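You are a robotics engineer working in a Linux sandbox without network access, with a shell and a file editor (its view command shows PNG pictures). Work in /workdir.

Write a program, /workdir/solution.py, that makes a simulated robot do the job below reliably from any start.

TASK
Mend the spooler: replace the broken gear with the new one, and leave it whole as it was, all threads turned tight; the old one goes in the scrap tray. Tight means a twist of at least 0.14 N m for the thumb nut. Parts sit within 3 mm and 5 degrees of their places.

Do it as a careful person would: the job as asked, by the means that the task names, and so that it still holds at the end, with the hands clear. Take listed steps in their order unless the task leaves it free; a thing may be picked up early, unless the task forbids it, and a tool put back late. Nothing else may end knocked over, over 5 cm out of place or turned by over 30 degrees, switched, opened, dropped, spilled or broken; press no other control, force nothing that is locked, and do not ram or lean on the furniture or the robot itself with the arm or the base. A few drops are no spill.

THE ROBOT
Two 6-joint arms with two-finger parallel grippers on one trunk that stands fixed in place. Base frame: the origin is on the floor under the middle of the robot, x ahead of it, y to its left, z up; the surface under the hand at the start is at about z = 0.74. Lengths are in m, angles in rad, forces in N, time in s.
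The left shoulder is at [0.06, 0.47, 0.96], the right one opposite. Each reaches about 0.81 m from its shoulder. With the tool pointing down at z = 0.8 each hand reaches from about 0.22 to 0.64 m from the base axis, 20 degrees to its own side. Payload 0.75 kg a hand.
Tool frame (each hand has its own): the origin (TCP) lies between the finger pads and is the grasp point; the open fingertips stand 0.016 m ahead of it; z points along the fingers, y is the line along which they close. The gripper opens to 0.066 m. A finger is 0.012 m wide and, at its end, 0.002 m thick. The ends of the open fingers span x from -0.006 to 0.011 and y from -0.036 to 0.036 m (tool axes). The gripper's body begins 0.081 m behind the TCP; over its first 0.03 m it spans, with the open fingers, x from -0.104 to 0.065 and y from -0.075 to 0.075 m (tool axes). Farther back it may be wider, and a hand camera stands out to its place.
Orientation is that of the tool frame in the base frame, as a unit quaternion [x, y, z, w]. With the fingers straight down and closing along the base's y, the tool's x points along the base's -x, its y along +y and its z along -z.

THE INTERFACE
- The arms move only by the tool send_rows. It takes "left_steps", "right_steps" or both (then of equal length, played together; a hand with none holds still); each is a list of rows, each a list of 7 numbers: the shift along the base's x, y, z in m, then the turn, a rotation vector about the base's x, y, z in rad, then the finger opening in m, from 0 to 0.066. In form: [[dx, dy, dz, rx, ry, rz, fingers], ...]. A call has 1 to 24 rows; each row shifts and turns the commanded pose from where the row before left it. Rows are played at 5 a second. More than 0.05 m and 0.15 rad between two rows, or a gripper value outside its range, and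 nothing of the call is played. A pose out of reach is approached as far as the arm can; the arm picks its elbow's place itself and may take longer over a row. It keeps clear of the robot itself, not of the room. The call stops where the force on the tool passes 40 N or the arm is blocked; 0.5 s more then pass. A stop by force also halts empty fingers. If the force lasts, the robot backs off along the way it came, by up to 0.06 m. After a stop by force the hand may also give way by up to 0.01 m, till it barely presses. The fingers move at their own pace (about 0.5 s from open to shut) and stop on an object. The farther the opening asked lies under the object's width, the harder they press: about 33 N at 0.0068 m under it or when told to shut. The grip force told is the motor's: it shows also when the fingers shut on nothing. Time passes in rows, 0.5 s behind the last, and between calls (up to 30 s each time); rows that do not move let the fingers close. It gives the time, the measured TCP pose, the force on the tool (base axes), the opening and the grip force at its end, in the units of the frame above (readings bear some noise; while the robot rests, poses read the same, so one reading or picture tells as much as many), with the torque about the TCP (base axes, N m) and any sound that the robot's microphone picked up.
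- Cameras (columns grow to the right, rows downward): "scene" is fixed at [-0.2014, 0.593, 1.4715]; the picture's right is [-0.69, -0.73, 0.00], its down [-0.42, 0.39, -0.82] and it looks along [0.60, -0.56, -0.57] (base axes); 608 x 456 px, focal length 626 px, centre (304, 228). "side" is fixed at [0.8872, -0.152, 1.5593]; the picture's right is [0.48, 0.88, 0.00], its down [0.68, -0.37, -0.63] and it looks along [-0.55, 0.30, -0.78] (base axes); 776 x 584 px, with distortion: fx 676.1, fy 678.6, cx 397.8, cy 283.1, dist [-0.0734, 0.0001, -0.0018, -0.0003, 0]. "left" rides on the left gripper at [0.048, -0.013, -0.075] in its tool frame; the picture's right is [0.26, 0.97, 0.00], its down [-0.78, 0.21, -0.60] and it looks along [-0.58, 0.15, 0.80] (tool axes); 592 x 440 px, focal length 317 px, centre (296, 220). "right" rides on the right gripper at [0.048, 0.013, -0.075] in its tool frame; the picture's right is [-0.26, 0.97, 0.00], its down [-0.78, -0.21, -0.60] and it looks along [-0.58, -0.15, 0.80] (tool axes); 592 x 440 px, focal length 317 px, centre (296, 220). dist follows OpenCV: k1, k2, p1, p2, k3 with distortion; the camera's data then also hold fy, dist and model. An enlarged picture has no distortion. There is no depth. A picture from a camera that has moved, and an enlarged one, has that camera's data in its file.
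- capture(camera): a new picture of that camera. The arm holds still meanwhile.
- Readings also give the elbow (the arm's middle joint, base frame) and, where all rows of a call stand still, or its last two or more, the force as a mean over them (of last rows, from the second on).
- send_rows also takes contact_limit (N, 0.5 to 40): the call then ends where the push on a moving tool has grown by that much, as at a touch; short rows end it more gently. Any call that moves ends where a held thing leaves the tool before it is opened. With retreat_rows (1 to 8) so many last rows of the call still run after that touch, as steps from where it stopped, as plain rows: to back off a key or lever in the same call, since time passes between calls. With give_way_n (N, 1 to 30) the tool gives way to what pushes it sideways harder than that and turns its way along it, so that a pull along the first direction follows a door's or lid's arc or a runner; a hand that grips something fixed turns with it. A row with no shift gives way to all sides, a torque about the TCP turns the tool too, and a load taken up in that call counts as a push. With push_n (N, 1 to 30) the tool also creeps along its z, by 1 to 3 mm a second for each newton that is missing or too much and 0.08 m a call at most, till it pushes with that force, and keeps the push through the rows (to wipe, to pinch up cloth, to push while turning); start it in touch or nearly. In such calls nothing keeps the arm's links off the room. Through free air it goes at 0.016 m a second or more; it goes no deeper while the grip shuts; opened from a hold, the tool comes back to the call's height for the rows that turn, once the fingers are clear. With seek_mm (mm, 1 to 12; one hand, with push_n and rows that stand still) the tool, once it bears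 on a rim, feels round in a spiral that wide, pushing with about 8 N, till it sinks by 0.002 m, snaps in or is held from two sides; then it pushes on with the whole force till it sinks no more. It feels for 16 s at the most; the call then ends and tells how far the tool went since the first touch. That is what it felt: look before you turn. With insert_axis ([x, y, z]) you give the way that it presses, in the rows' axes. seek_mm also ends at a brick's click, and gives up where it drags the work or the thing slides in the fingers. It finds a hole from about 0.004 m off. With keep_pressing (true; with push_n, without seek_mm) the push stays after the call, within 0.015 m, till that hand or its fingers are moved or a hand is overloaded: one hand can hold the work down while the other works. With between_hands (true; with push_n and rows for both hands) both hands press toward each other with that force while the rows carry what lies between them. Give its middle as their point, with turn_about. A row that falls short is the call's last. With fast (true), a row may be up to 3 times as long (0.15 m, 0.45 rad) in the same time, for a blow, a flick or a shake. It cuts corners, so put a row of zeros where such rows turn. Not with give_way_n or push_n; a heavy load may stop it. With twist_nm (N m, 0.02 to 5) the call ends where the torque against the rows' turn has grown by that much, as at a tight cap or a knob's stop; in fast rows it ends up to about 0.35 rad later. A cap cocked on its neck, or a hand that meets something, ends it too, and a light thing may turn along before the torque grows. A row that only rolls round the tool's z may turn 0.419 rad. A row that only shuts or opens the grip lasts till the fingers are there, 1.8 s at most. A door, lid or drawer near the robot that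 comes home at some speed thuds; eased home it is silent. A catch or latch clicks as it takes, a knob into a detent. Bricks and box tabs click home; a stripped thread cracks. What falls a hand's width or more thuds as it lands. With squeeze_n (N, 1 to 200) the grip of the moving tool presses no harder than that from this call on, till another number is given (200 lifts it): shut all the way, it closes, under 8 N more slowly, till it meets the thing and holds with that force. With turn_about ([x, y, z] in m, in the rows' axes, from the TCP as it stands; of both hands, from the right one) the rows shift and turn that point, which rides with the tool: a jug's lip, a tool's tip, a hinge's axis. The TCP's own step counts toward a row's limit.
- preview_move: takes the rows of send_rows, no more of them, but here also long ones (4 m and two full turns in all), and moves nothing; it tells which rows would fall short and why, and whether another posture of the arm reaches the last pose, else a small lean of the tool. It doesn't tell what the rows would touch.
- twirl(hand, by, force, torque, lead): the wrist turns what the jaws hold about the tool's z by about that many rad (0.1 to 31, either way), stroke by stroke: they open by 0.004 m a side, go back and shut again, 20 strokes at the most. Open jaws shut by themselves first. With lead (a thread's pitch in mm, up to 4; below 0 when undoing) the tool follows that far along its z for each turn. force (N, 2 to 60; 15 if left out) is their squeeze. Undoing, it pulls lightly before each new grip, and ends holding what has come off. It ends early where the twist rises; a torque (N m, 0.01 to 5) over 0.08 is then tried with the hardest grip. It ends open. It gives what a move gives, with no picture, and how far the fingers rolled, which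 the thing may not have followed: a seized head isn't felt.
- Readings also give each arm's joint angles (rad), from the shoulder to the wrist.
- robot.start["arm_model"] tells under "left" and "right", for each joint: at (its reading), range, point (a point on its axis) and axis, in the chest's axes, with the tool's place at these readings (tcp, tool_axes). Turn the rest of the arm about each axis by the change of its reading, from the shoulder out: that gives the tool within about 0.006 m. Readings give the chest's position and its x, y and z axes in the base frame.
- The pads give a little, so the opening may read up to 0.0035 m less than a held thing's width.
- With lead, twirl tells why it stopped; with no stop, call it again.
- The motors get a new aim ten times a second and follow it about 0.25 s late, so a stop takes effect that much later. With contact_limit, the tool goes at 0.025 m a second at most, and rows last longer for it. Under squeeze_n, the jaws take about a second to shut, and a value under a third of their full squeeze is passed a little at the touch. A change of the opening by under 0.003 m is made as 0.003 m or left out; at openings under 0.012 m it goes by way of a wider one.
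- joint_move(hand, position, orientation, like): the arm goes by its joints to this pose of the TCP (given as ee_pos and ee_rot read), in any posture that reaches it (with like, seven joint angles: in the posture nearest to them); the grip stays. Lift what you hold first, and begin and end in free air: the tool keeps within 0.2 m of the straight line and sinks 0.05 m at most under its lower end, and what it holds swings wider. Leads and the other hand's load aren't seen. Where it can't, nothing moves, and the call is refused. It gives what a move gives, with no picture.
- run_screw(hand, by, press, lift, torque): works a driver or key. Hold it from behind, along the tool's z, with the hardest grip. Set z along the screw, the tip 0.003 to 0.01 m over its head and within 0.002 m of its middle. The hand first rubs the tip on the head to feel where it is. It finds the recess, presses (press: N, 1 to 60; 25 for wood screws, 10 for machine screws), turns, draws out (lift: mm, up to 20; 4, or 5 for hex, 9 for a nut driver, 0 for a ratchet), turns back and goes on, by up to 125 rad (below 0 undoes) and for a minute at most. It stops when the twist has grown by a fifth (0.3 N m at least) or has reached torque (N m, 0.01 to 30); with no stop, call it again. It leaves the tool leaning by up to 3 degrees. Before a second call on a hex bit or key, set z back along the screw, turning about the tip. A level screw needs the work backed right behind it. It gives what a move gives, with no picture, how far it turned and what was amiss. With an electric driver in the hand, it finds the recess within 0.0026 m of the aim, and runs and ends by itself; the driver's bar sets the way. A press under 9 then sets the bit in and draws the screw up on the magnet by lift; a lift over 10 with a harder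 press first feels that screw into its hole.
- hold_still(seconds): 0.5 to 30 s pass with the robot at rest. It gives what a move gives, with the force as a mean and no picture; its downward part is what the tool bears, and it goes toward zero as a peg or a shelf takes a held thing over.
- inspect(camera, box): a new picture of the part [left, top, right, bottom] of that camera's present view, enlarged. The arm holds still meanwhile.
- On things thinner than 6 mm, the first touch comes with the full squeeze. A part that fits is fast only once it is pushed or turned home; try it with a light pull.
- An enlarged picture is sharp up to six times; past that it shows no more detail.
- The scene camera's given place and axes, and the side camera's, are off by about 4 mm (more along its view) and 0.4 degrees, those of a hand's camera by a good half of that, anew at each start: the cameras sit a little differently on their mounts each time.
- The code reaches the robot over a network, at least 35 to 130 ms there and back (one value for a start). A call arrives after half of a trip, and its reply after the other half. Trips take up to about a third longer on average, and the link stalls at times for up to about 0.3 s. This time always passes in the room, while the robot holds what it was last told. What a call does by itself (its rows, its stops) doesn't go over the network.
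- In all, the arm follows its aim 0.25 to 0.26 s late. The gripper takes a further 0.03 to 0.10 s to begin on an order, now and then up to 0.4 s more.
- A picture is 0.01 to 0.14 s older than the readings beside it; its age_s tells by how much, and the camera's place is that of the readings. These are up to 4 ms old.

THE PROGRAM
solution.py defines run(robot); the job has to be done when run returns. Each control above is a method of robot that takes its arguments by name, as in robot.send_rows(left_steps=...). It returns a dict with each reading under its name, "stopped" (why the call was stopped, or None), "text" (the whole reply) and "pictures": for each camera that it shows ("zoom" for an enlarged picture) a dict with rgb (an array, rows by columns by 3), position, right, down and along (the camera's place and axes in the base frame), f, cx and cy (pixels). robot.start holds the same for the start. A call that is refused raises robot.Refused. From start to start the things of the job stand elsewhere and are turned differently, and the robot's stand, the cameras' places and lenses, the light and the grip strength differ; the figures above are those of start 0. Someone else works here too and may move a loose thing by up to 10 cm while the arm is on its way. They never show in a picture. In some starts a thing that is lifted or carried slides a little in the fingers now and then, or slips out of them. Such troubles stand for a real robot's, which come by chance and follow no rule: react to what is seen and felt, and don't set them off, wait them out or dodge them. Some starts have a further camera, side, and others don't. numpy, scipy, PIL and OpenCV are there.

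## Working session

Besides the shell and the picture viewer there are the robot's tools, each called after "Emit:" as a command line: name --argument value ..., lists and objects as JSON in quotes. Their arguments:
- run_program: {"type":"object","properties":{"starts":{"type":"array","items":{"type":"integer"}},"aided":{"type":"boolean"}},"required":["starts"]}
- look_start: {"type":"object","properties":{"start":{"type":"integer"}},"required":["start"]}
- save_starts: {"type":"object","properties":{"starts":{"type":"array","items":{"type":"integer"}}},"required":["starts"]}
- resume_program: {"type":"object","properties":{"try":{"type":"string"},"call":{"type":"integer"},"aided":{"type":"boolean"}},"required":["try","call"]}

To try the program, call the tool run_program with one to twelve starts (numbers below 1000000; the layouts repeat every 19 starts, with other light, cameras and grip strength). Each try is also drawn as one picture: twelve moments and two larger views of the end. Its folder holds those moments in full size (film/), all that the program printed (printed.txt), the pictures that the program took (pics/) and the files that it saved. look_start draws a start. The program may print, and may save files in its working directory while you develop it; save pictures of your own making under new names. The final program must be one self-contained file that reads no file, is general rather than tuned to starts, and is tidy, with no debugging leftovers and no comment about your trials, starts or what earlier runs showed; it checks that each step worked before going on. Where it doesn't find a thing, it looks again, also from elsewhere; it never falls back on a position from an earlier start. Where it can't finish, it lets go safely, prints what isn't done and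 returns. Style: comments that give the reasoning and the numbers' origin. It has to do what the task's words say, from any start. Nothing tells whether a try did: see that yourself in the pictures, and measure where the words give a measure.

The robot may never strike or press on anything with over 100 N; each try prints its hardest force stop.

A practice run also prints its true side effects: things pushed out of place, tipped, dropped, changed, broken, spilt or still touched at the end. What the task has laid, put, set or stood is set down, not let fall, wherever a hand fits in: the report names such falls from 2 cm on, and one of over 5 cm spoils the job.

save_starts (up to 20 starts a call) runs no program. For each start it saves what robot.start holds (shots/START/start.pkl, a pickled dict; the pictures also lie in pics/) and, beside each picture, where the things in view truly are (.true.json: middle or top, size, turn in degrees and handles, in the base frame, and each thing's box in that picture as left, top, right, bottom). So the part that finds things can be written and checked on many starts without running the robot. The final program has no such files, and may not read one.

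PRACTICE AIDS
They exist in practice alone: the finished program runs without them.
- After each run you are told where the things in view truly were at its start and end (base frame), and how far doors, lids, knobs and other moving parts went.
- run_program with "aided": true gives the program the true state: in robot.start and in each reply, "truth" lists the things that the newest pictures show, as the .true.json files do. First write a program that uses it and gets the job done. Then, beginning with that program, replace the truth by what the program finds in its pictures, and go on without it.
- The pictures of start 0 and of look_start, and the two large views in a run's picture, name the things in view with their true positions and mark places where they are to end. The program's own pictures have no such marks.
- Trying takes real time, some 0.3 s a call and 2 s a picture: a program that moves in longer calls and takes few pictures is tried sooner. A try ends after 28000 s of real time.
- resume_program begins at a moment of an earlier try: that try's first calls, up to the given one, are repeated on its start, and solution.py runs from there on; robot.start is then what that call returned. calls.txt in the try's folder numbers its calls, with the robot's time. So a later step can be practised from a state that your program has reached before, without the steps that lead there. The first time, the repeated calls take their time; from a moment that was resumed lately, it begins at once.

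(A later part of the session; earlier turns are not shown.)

View /tmp/v.png

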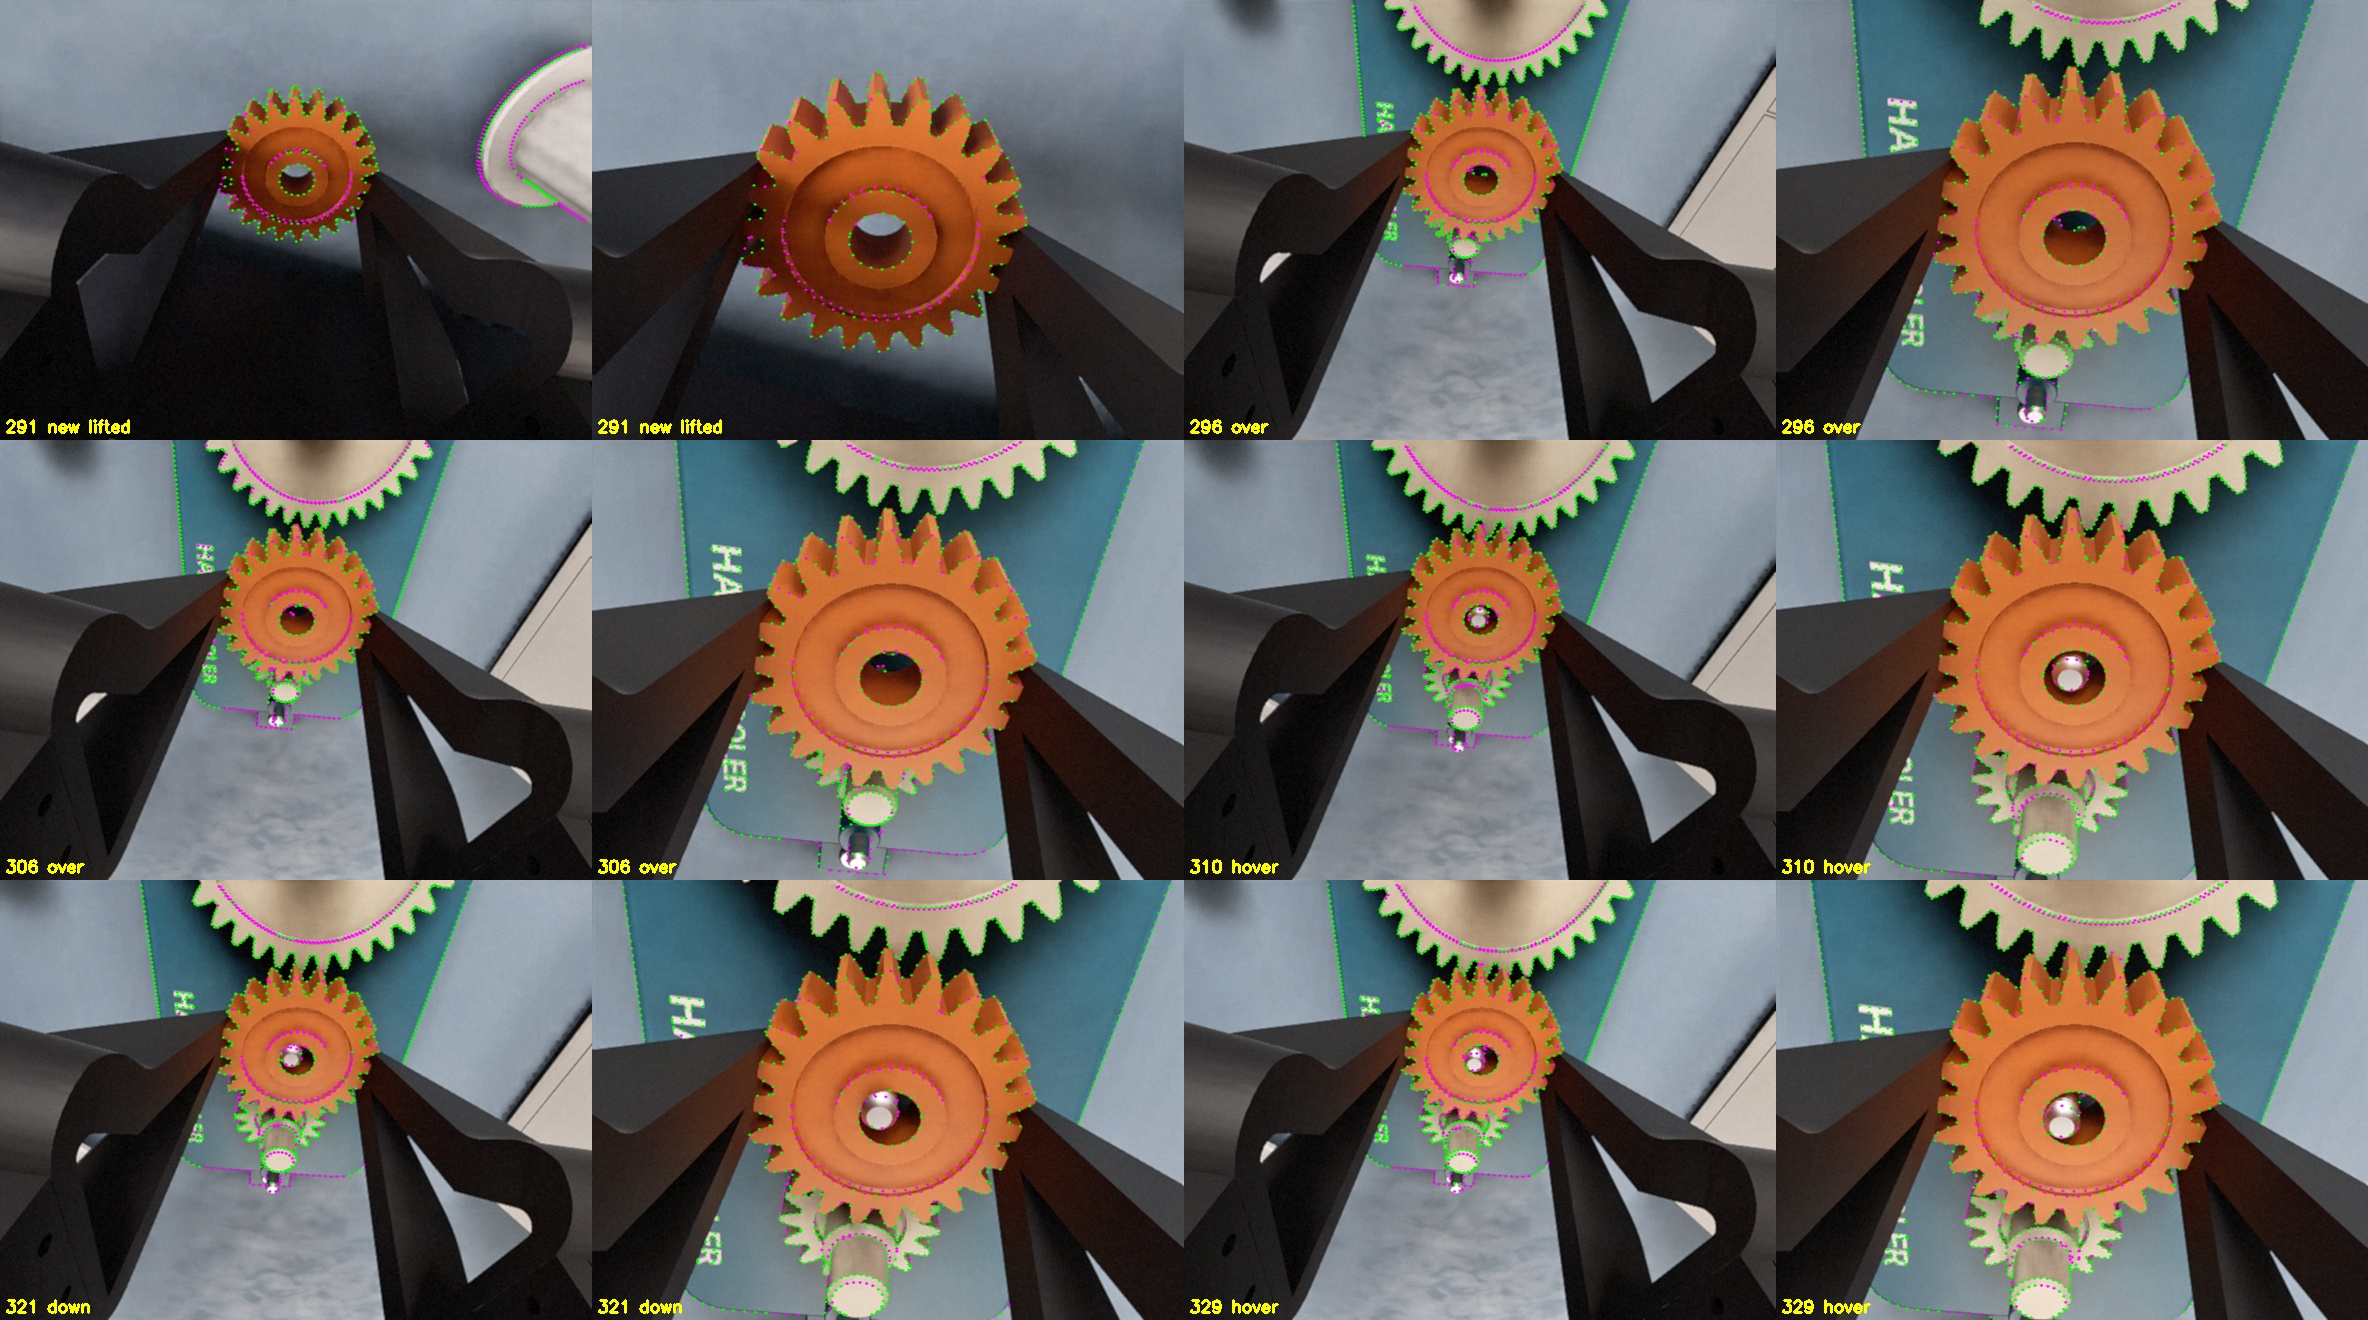

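```bash
cd /workdir; ls; ls src dev; wc -l src/*.py dev/*.py; cat src/a_geom.py src/b_mesh.py
```

```text
dev
old
pics
runs
shots
solution.py
src
start0
dev:
XN.pkl
build.sh
cal2.pkl
dv.py
exp1.py
exp2.py
exp3.py
exp4.py
exp5.py
exp6.py
exp7.py
exp8.py
fing.pkl
k009.pkl
kin.py
kin2.py
lib0.py
lib1.py
lib2.py
models.py
models_old.py
plot.py
py
rect.py
sh.py

src:
a_geom.py
b_mesh.py
c_vision.py
d_parts.py
e_arm.py
f_bench.py
   81 src/a_geom.py
  104 src/b_mesh.py
  243 src/c_vision.py
  104 src/d_parts.py
  197 src/e_arm.py
  131 src/f_bench.py
   21 dev/dv.py
   28 dev/exp1.py
   43 dev/exp2.py
  123 dev/exp3.py
   33 dev/exp4.py
   29 dev/exp5.py
   17 dev/exp6.py
   31 dev/exp7.py
   21 dev/exp8.py
   11 dev/kin.py
   22 dev/kin2.py
   55 dev/lib0.py
   91 dev/lib1.py
   61 dev/lib2.py
   92 dev/models.py
   56 dev/models_old.py
   26 dev/plot.py
   30 dev/rect.py
    8 dev/sh.py
 1658 total
import copy
import re

import cv2
import numpy as np
from scipy.spatial.transform import Rotation

MM = 0.001
DEG = np.pi / 180
UP = np.array([0.0, 0.0, 1.0])


# ---------------------------------------------------------------- poses (4 x 4 matrices)

def rot(vector):
    return cv2.Rodrigues(np.array(vector, float))[0]


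def rotvec(matrix):
    return cv2.Rodrigues(np.array(matrix, float))[0].ravel()


def pose(R=np.eye(3), p=(0, 0, 0)):
    T = np.eye(4)
    T[:3, :3], T[:3, 3] = R, p
    return T


def shift(x=0.0, y=0.0, z=0.0):
    return pose(p=(x, y, z))


def spin(x=0.0, y=0.0, z=0.0):
    return pose(rot([x, y, z]))


def inv(T):
    return pose(T[:3, :3].T, -T[:3, :3].T @ T[:3, 3])


def apply(T, points):
    points = np.asarray(points, float)
    return (points.reshape(-1, 3) @ T[:3, :3].T + T[:3, 3]).reshape(points.shape)


def nudged(T, step):
    """T shifted by step[:3] and turned about its own origin by step[3:], in the outer axes."""
    return pose(rot(step[3:]) @ T[:3, :3], T[:3, 3] + step[:3])


def gap(A, B):
    """The step that nudges B to A."""
    return np.r_[A[:3, 3] - B[:3, 3], rotvec(A[:3, :3] @ B[:3, :3].T)]


def norm(v):
    return np.linalg.norm(v, axis=-1)


def unit(v):
    return v / np.maximum(norm(v), 1e-12)[..., None]


def wrap(angle, period=2 * np.pi):
    return (angle + period / 2) % period - period / 2


def yaw_of(T):
    return np.arctan2(T[1, 0] - T[0, 1], T[0, 0] + T[1, 1])


def lean_of(T):
    return np.arccos(np.clip(T[2, 2], -1, 1))


def swing(a, b):
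    """The shortest rotation from direction a to direction b."""
    axis = np.cross(a, b)
    return rot(unit(axis) * np.arctan2(norm(axis), a @ b))


# ---------------------------------------------------------------- shapes of the things

# Typical RGB of each surface where it faces up. Only the direction of the contrast between two
# surfaces is used, so the light and the colour cast matter little.
PAINTS = {"table": (105, 122, 145), "teal": (35, 80, 102), "cream": (200, 185, 160),
          "white": (200, 195, 195), "red": (150, 32, 36), "wood": (195, 155, 110),
          "brass": (140, 95, 20), "orange": (185, 80, 35), "grey": (62, 60, 62),
          "steel": (120, 120, 125), "glass": (110, 138, 135), "black": (18, 18, 18)}
PAINT_INDEX = {name: i for i, name in enumerate(PAINTS)}
PAINT_RGB = np.array(list(PAINTS.values()), float)


class Mesh:
    """Flat four-sided faces, and the edges between them."""

    def __init__(self, quads, paint, edges, sides):
        self.quads, self.paint, self.edges, self.sides = quads, paint, edges, sides
        self.normals = unit(np.cross(quads[:, 2] - quads[:, 0], quads[:, 3] - quads[:, 1]))
        bend = (self.normals[sides[:, 0]] * self.normals[sides[:, 1]]).sum(1)
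        self.sharp = bend < np.cos(32 * DEG)
        self.opaque = paint[0] != PAINT_INDEX["glass"]
        self.low, self.high = quads.min((0, 1)), quads.max((0, 1))

    def __add__(self, other):
        return Mesh(np.r_[self.quads, other.quads], np.r_[self.paint, other.paint],
                    np.r_[self.edges, other.edges], np.r_[self.sides, other.sides + len(self.quads)])

    def moved(self, T):
        other = copy.copy(self)
        other.quads, other.edges = apply(T, self.quads), apply(T, self.edges)
        other.normals = self.normals @ T[:3, :3].T
        other.fronts = (other.normals * other.quads[:, 0]).sum(1) < 0    # facing the origin
        return other


def joined(meshes):
    return sum(meshes[1:], meshes[0])


def loft(rings, paint):
    """A skin over rings of points (mm). The rings run anticlockwise, and follow each other
    outward along the underside, up the flank and inward along the top."""
    a = np.array(rings, float) * MM
    b = np.roll(a, -1, axis=1)
    face = np.arange((len(a) - 1) * a.shape[1]).reshape(len(a) - 1, -1)
    quads = np.stack([a[:-1], b[:-1], b[1:], a[1:]], 2).reshape(-1, 4, 3)
    edges = np.r_[np.stack([a[1:-1], b[1:-1]], 2).reshape(-1, 2, 3),
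                  np.stack([a[:-1], a[1:]], 2).reshape(-1, 2, 3)]
    sides = np.r_[np.stack([face[:-1], face[1:]], 2).reshape(-1, 2),
                  np.stack([np.roll(face, 1, axis=1), face], 2).reshape(-1, 2)]
    return Mesh(quads, np.full(len(quads), PAINT_INDEX[paint]), edges, sides)


def ring(radius, z, y=0.0, angles=np.arange(40) * 9 * DEG):
    return np.c_[radius * np.cos(angles), y + radius * np.sin(angles), np.full(len(angles), z)]


def lathe(profile, paint, y=0.0):
    """A turned body from its (radius, height) profile."""
    return loft([ring(r, z, y) for r, z in profile], paint)


def rounded(x, y0, y1, corner, z):
    """A rectangle from -x to x and y0 to y1 with round corners."""
    arc = np.linspace(0, 90 * DEG, 7 if corner else 1)
    centres = [(x - corner, y1 - corner), (corner - x, y1 - corner),
               (corner - x, y0 + corner), (x - corner, y0 + corner)]
    return np.concatenate([ring(corner, z, cy, arc + k * 90 * DEG) + (cx, 0, 0)
                           for k, (cx, cy) in enumerate(centres)])


def capped(rings, paint):
    """A solid from its rings, closed at both ends."""
    ends = [np.broadcast_to(np.mean(r, 0), np.shape(r)) for r in (rings[0], rings[-1])]
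    return loft([ends[0], *rings, ends[1]], paint)


def block(x, y0, y1, z0, z1, paint, corner=0.0):
    return capped([rounded(x, y0, y1, corner, z) for z in (z0, z1)], paint)


def gear(teeth, under, top, paint, tip=2.05):
    """A module 2 gear, 12 mm thick, with a tooth on its x axis. under and top are the turned
    profiles of its two faces; tip is how far the teeth pass the pitch circle."""
    half = np.array([-2.1, -1.53, -0.66, 0.66, 1.53, 2.1])
    radii = teeth + np.minimum([-2.45, 0, 2.05, 2.05, 0, -2.45], np.reshape(tip, (-1, 1)))
    radii = np.broadcast_to(radii, (teeth, 6))
    angles = (np.arange(teeth)[:, None] * 2 * np.pi / teeth + half / radii).ravel()
    profile = [*under, (radii.ravel(), 0), (radii.ravel(), 12), *top]
    return loft([ring(r, z, angles=angles) for r, z in profile], paint)


def stroke(points, z, width=1.3):
    """A pen line through (x, y) points."""
    points = np.array(points, float)
    ends = unit(np.diff(points, axis=0))
    along = unit(np.r_[ends[:1], ends[1:] + ends[:-1], ends[-1:]])
    side = np.c_[along[:, 1], -along[:, 0]] * width / 2
    middle = np.r_[points, points[::-1]]
    outline = middle + np.r_[side, -side[::-1]]
    return loft([np.c_[p, np.full(len(p), h)] for p, h in
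                 ((outline, z), (outline, z + 0.02), (middle, z + 0.02))], "white")
```

```bash
cd /workdir; cat src/c_vision.py src/d_parts.py
```

```text
# ---------------------------------------------------------------- fitting a shape to a picture

# Brightness and two opponent colours; colour counts more, since shadows change brightness alone.
OPPONENT = np.array([[0.25, 0.35, 0.15], [1.0, -1.0, 0.0], [0.0, -1.0, 1.0]]).T


class View:
    """One picture. Poses in it are given in the camera's axes (right, down, along)."""

    def __init__(self, picture, enlarged=1.0):
        self.rgb = picture["rgb"]
        self.blur = np.sqrt(enlarged)    # an edge's doubt in pixels, against a plain picture's
        self.f = picture["f"]
        self.centre = np.array([picture["cx"], picture["cy"]]) - 0.5
        self.size = np.array(self.rgb.shape[1::-1])
        axes = np.array([picture["right"], picture["down"], picture["along"]]).T
        self.camera = pose(Rotation.from_matrix(axes).as_matrix(), picture["position"])
        self.tones = self.rgb.astype(np.float32) @ OPPONENT.astype(np.float32)

    def project(self, points):
        return points[..., :2] / np.maximum(points[..., 2:], 1e-3) * self.f + self.centre

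    def rays(self, pixels):
        flat = (np.asarray(pixels, float) - self.centre) / self.f
        return np.concatenate([flat, np.ones_like(flat[..., :1])], -1)

    def holds(self, pixels, margin=0):
        return ((pixels > margin) & (pixels < self.size - 1 - margin)).all(-1)


def sample(image, pixels):
    pixels = pixels.astype(np.float32)
    return cv2.remap(image, pixels[..., 0], pixels[..., 1], cv2.INTER_LINEAR,
                     borderMode=cv2.BORDER_REPLICATE)


def cast(view, meshes, pixels):
    """Depth, paint, normal and mesh number of the nearest face at each pixel."""
    count, p = len(pixels), pixels.astype(np.float32)
    depth, owner = np.full(count, np.inf), np.full(count, -1)
    paint, normal = np.full(count, PAINT_INDEX["table"]), np.zeros((count, 3))
    for number, mesh in enumerate(meshes if count else []):
        faces = np.flatnonzero(mesh.fronts & (mesh.quads[..., 2].min(1) > 2 * MM))
        corners = view.project(mesh.quads[faces]).astype(np.float32)
        low, high = corners.min(1), corners.max(1)
        near = ((high >= p.min(0)) & (low <= p.max(0))).all(1)
        if not near.any():
            continue
        faces, corners, low, high = faces[near], corners[near], low[near], high[near]
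        some = np.flatnonzero(((p >= low.min(0)) & (p <= high.max(0))).all(1))
        x, y = p[some, :1], p[some, 1:]
        i, j = np.nonzero((x >= low[:, 0]) & (x <= high[:, 0]) & (y >= low[:, 1]) & (y <= high[:, 1]))
        i = some[i]
        a = corners[j] - p[i, None]
        b = np.roll(a, -1, axis=1)
        inside = (a[..., 0] * b[..., 1] - a[..., 1] * b[..., 0] <= 1e-3).all(1)
        i, j = i[inside], faces[j[inside]]
        reach = ((mesh.normals[j] * mesh.quads[j, 0]).sum(1)
                 / np.minimum((mesh.normals[j] * view.rays(pixels[i])).sum(1), -1e-9))
        order = np.argsort(-reach)
        order = order[reach[order] < depth[i[order]]]
        i, j = i[order], j[order]
        depth[i], paint[i], normal[i], owner[i] = reach[order], mesh.paint[j], mesh.normals[j], number
    return depth, paint, normal, owner


class Outline:
    """Points on the edges of a mesh that show in a view, each with the edge's direction and the
    contrast expected across it. around lists the other meshes in view; up is the world's up."""

    def __init__(self, view, mesh, T, around, up):
        self.view = view
        body = mesh.moved(T)
        front = body.fronts[body.sides]
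        drawn = (front[:, 0] != front[:, 1]) | (front[:, 0] & body.sharp)
        edge = np.flatnonzero(drawn & (body.edges[..., 2].min(1) > 10 * MM))
        ends = view.project(body.edges[edge])
        near = ((ends.max(1) > 0) & (ends.min(1) < view.size)).all(1)
        edge, length = edge[near], norm(ends[near, 1] - ends[near, 0])
        run = np.r_[0, np.cumsum(length)]
        marks = np.arange(0.5, run[-1], max(2.0 * view.blur, run[-1] / 1200))
        k = np.searchsorted(run, marks) - 1
        self.edge, self.part = edge[k], (marks - run[k]) / length[k]
        self.along = mesh.edges[self.edge, 1] - mesh.edges[self.edge, 0]
        self.points = mesh.edges[self.edge, 0] + self.part[:, None] * self.along
        self.contrast = np.zeros_like(self.points)
        self.keep(view.holds(self.placed(T)[1], 3))

        seen, pixels, across = self.placed(T)
        both = np.r_[pixels + 0.6 * across, pixels - 0.6 * across]
        depth, paint, normal, owner = cast(view, [body, *around], both)
        # Upright faces get about half the light of level ones.
        light = np.where(owner < 0, 1.0, 0.62 + 0.38 * np.clip(normal @ up, -0.5, 1))
        tone = (PAINT_RGB[paint] * light[:, None] @ OPPONENT).reshape(2, -1, 3)
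        self.contrast = unit(tone[0] - tone[1])
        nearer = depth.reshape(2, -1) < seen[:, 2] - 1.0 * MM - 2 * seen[:, 2] / view.f
        free = ~nearer.all(0) & ~(nearer & (owner.reshape(2, -1) > 0)).any(0)
        self.keep(free & (norm(tone[0] - tone[1]) > 14))

    def keep(self, which):
        for name in ("edge", "part", "along", "points", "contrast"):
            setattr(self, name, getattr(self, name)[which])

    def placed(self, T):
        """The points in the camera's axes, their pixels and the edge normals in the picture."""
        seen = apply(T, self.points)
        pixels = self.view.project(seen)
        tangent = unit(self.view.project(seen + 1e-3 * self.along @ T[:3, :3].T) - pixels)
        return seen, pixels, np.c_[-tangent[:, 1], tangent[:, 0]]

    def search(self, T, reach):
        """Look across each edge for the three best steps of the expected contrast."""
        _, self.pixels, self.across = self.placed(T)
        offsets = np.arange(-reach - 2, reach + 2.1, 0.5)
        tangent = np.c_[self.across[:, 1], -self.across[:, 0]]
        lines = self.pixels[:, None] + offsets[:, None] * self.across[:, None]
        tones = sum(sample(self.view.tones, lines + s * tangent[:, None]) for s in (-1, 0, 1)) / 3
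        tones = cv2.GaussianBlur(tones, (7, 1), 1.4)
        step = tones[:, 4:] - tones[:, :-4]
        score = (step * self.contrast[:, None]).sum(2)
        score -= 0.4 * np.sqrt(np.maximum((step ** 2).sum(2) - score ** 2, 0))
        left, mid, right = score[:, :-2], score[:, 1:-1], score[:, 2:]
        peaks = np.where((mid > left) & (mid >= right) & (mid > 4), mid, 0)
        best = np.argsort(-peaks, axis=1)[:, :3]
        left, mid, right, peaks = (np.take_along_axis(v, best, 1) for v in (left, mid, right, peaks))
        fine = 0.25 * (right - left) / np.maximum(2 * mid - left - right, 1e-6)
        self.found = offsets[3:-3][best] + np.clip(fine, -0.25, 0.25)
        self.strength = peaks ** 2 / (peaks ** 2 + 9.0 ** 2) * peaks / np.maximum(peaks[:, :1], 1e-6)

    def misses(self, T, spread):
        """For each point: pixels to the edge found, its weight, and how a nudge of T moves it."""
        seen = apply(T, self.points)
        moved = ((self.view.project(seen) - self.pixels) * self.across).sum(1)
        miss = self.found - moved[:, None]
        weight = self.strength / (1 + (miss / spread) ** 2) ** 2
        total = weight.sum(1)
        flat = (self.across * seen[:, :2]).sum(1) / seen[:, 2]
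        pull = np.c_[self.across, -flat] * self.view.f / seen[:, 2:]
        return ((weight * miss).sum(1) / np.maximum(total, 1e-9), np.minimum(total, 1),
                np.c_[pull, np.cross(seen - T[:3, 3], pull)])

    def best_shift(self, T, reach, blur):
        """The shift in pixels that lays most of the outline on edges, and how well it then fits."""
        _, pixels, across = self.placed(T)
        tones = cv2.GaussianBlur(self.view.tones, (0, 0), blur)
        slopes = np.dstack([cv2.Sobel(tones, -1, 1, 0), cv2.Sobel(tones, -1, 0, 1)]) * blur / 4
        slopes = np.pad(slopes, ((reach, reach), (reach, reach), (0, 0)))
        wanted = np.c_[self.contrast * across[:, :1], self.contrast * across[:, 1:]]
        stride, votes = max(1, int(blur)), 0
        chosen = np.flatnonzero(self.view.holds(pixels))[::max(1, len(pixels) // 300)]
        for (x, y), w in zip(np.rint(pixels[chosen]).astype(int), wanted[chosen].astype(np.float32)):
            patch = slopes[y:y + 2 * reach + 1:stride, x:x + 2 * reach + 1:stride]
            votes = votes + np.clip(patch @ w / 25, -0.3, 1)
        if not len(chosen):
            return np.zeros(2), 0.0
        row, column = np.unravel_index(np.argmax(votes), votes.shape)
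        return np.array([column, row]) * stride - reach, votes.max() / len(chosen)


class Guess:
    """A mesh at a pose in the camera's axes, where it is expected with the information matrix
    doubt. A guess that rides is expected to move along with the first guess of its fit.
    The fit leaves here the pose, the share of the outline that lies on edges (support), the
    number of such points (count) and the pose's covariance."""

    def __init__(self, mesh, T, doubt, rides=False, start=None):
        self.mesh, self.prior, self.doubt, self.rides = mesh, T, doubt, rides
        self.T = T if start is None else start
        self.outlines, self.traced = [], None

    def trace(self, views, around, up):
        self.traced = self.T
        outlines = [Outline(view, self.mesh, self.T, around, up) for view in views]
        self.outlines = [outline for outline in outlines if len(outline.points) > 5]

    def stale(self):
        return self.traced is None or abs(gap(self.T, self.traced) / np.repeat([MM, DEG], 3)).max() > 1


def lever(arm):
    """How a nudge about one point shows at another, arm away from it."""
    matrix = np.eye(6)
    matrix[:3, 3:] = np.cross(arm, np.eye(3))
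    return matrix


def fit(views, guesses, around, up, reaches=(6, 3, 2)):
    """Move the guesses till their outlines lie on the edges of the views, which share one camera
    pose. reaches tells for each round how many pixels away an edge is sought."""
    first, size = guesses[0], 6 * len(guesses)
    for reach in reaches:
        solids = [(guess, guess.mesh.moved(guess.T)) for guess in guesses if guess.mesh.opaque]
        for guess in guesses:
            if guess.stale():
                guess.trace(views, around + [m for g, m in solids if g is not guess], up)
            for outline in guess.outlines:
                outline.search(guess.T, np.ceil(reach * outline.view.blur) + 1)
        for spread in np.geomspace(reach, max(reach / 3, 1.0), 5):
            information, pull = np.zeros((size, size)), np.zeros(size)
            for k, guess in enumerate(guesses):
                own, J, prior = slice(6 * k, 6 * k + 6), np.eye(6, size, 6 * k), guess.prior
                if guess.rides:
                    prior = first.T @ inv(first.prior) @ prior
                    J[:, :6] = -lever(prior[:3, 3] - first.T[:3, 3])
                information += J.T @ guess.doubt @ J
                pull += J.T @ guess.doubt @ gap(prior, guess.T)
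                for outline in guess.outlines:
                    miss, weight, J = outline.misses(guess.T, spread * outline.view.blur)
                    # Neighbouring points err alike, so each counts as if good to about 2 pixels.
                    weight = weight / (2 * spread * outline.view.blur) ** 2
                    information[own, own] += J.T @ (J * weight[:, None])
                    pull[own] += J.T @ (weight * miss)
            covariance = np.linalg.inv(information)
            for guess, step in zip(guesses, (covariance @ pull).reshape(-1, 6)):
                guess.T = nudged(guess.T, step)
    for k, guess in enumerate(guesses):
        hits = np.concatenate([[0]] + [o.misses(guess.T, 1.5 * o.view.blur)[1] for o in guess.outlines])
        guess.support, guess.count, guess.shown = hits.mean(), hits.sum(), len(hits) - 1
        guess.covariance = covariance[6 * k:6 * k + 6, 6 * k:6 * k + 6]


def doubt_of(metres, radians, axes=np.eye(3)):
    """An information matrix from standard deviations along and about the given axes."""
    both = np.kron(np.eye(2), axes)
    spread = np.r_[np.broadcast_to(metres, 3), np.broadcast_to(radians, 3)]
    return both @ np.diag(spread ** -2.0) @ both.T


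def search(view, mesh, T, reach, around, up, rolls=(0,), blur=2.0):
    """T turned about the camera so that the outline lies on edges, within reach pixels."""
    outline = Outline(view, mesh, T, around, up)
    if len(outline.points) < 20:
        return T, 0.0
    middle = unit(apply(T, outline.points).mean(0))
    found = []
    for roll in rolls:
        rolled = pose(rot(middle * roll)) @ T
        offset, score = outline.best_shift(rolled, int(reach), blur)
        aim = unit(view.rays(view.project(middle) + offset))
        found.append((pose(swing(middle, aim)) @ rolled, score))
    return max(found, key=lambda f: f[1])




# ---------------------------------------------------------------- the spooler and the other things
# All sizes are in mm and were measured in close pictures. The bench frame has its origin on the
# table under the nut, z up and y toward the crank. A part's origin is the middle of its bore,
# in its underside.

CRANK_Y, SPINDLE_Y, PIN_YS = 58.0, -38.0, (-68.0, 104.0)
PITCH = 2 * np.pi / 22    # from tooth to tooth of the gear that is changed


def lettering():
    """The bold strokes of "HAND SPOOLER" on the plate: sharp edges that show in most views."""
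    top, foot, arc = 3.2, -3.2, np.linspace(-90, 90, 7) * DEG

    def bowl(y, x0, x1, width):
        r = (x1 - x0) / 2
        return [(x0, y), *np.c_[x0 + r + r * np.sin(arc), y - width + 0.9 * r * (1 - np.cos(arc))], (x1, y)]

    lines = [[(foot, y), (top, y)] for y in (2.65, -1.4, -10.45, -14.7, -17.1, -32.2, -52.6, -58.25, -64.3)]
    lines += [[(x, y), (x, y - 4.3)] for x, y in ((0.15, 2.8), (-2.7, -52.5), (-2.7, -58.3), (0, -58.2), (2.7, -58.3))]
    lines += [[(foot, -3.35), (top, -5.6)], [(foot, -8.3), (top, -6.1)], [(2.9, -10.9), (-2.9, -14.3)],
              [(-0.4, -66.6), (foot, -68.6)],
              bowl(-17.1, -2.7, 2.7, 4.45), bowl(-32.2, -0.5, 2.7, 3.95), bowl(-64.3, -0.3, 2.7, 4.2)]
    lines += [ring(2.7, 0, y, np.linspace(0, 2 * np.pi, 17))[:, :2] for y in (-40.65, -47.7)]
    return joined([stroke(np.add(line, (-38.1, 0.9)), 14.1, 1.2) for line in lines])


def plate():
    """What is screwed to the table: the plate, its tabs, the end posts, the washer and the axle."""
    meshes = [block(47.65, -87.75, 119.4, 0, 13.15, "teal", 13.6), lettering(),
              block(12, -110, -87.75, 0, 4.7, "teal"), block(12, 119.4, 142, 0, 4.7, "teal"),
              lathe([(9, 14), (9, 15.4), (0, 15.4)], "brass"),
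              lathe([(5, 15.4), (5, 29), (3.8, 30.2), (3, 30.2), (3, 43.45), (1.65, 44.8), (0, 44.8)], "steel")]
    for y in PIN_YS:
        meshes += [lathe([(6, 14), (6, 29.5), (0, 29.5)], "teal", y),
                   lathe([(3, 29.5), (3, 37.8), (2, 38.8), (0, 38.8)], "steel", y)]
    return joined(meshes)


def wheel(teeth, hub):
    """The crank's or the spindle's gear with its shaft."""
    rim = teeth - 5.65
    return (gear(teeth, [(0, 0)], [(rim, 12), (rim, 10.5), (0, 10.5)], "cream")
            + lathe([(hub, 10.5), (hub, 20.5), (hub - 1.5, 22), (6, 22), (6, 33), (5, 34), (0, 34)], "cream"))


def idler(paint, tip=2.05):
    face = [(16.35, 0), (16.35, 1.5), (9.2, 1.5), (9.2, 0), (5.3, 0)]
    return gear(22, face[::-1], [(r, 12 - z) for r, z in face] + [(5.3, 0)], paint, tip)


def cover():
    """A clear strip, built of five fields with a hole in each."""
    holes = [(PIN_YS[0], 3.4), (SPINDLE_Y, 8.4), (0, 3.4), (CRANK_Y, 10.4), (PIN_YS[1], 3.4)]
    cuts, fields = [-78, -55, -17, 29, 85, 114], []
    angles = (np.arange(24) * 15 - 45) * DEG
    for (y, r), a, b in zip(holes, cuts, cuts[1:]):
        corners = [(17, a, 0), (17, b, 0), (-17, b, 0), (-17, a, 0), (17, a, 0)]
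        rim = np.concatenate([np.linspace(p, q, 6, endpoint=False) for p, q in zip(corners, corners[1:])])
        bore = ring(r, 0, y, angles)
        fields.append(loft([bore, rim, rim + 6 * UP, bore + 6 * UP, bore], "glass"))
    return joined(fields)


def nut():
    return lathe([(3.25, 0), (7, 0), (7, 3.7), (10.85, 3.7), (10.85, 12.55), (10.35, 13.05),
                  (3.25, 13.05), (3.25, 0)], "brass")


def crank():
    return joined([lathe([(0, 0), (10.8, 0), (10.8, 21.6), (0, 21.6)], "red"),
                   block(6.6, 0, 48, 16, 21.58, "red"),
                   lathe([(0, 16), (9, 16), (9, 21.6), (0, 21.6)], "red", 48),
                   lathe([(0, 25), (9, 25), (9, 51), (6, 54), (0, 54)], "wood", 48)])


def cone():
    return lathe([(0, 0), (11, 0), (11, 13.8), (29.3, 13.8), (29.3, 15.7), (18.9, 15.7), (12.15, 95.6),
                  (0, 95.6)], "white")


def tray():
    """Its long side lies along y."""
    walls = [(50, 0), (50, 30), (46, 30), (46, 4)]
    return capped([rounded(x, -x - 10, x + 10, x - 40, z) for x, z in walls], "red")


def fingers(width):
    """The two fingers in the tool frame, as the hand's camera sees them."""
    tip = [(-1.9, 0, 16.3), (8, 0, 16.6), (8, 1.73, 16.6), (-1.9, 1.73, 16.3)]
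    root = [(-19.9, 5, -34), (20.4, 5, -34), (18.1, 24.2, -34), (-19.9, 24.2, -34)]
    return paired([root, tip], width)


def knuckles(width):
    """A rough hull of what lies behind the fingers; it only marks what cannot be seen."""
    levels = ((-22, 21, 7, -60), (-20, 27, 6.5, -50), (-18, 26, 6, -43), (-16, 20, 5, -33))
    return paired([[(a, y, z), (b, y, z), (b, y + 22, z), (a, y + 22, z)] for a, b, y, z in levels], width)


def paired(rings, width):
    rings = np.array(rings, float) + (0, width / 2 / MM, 0)
    return capped(list(rings), "black") + capped(list(rings[:, ::-1] * (1, -1, 1)), "black")
```

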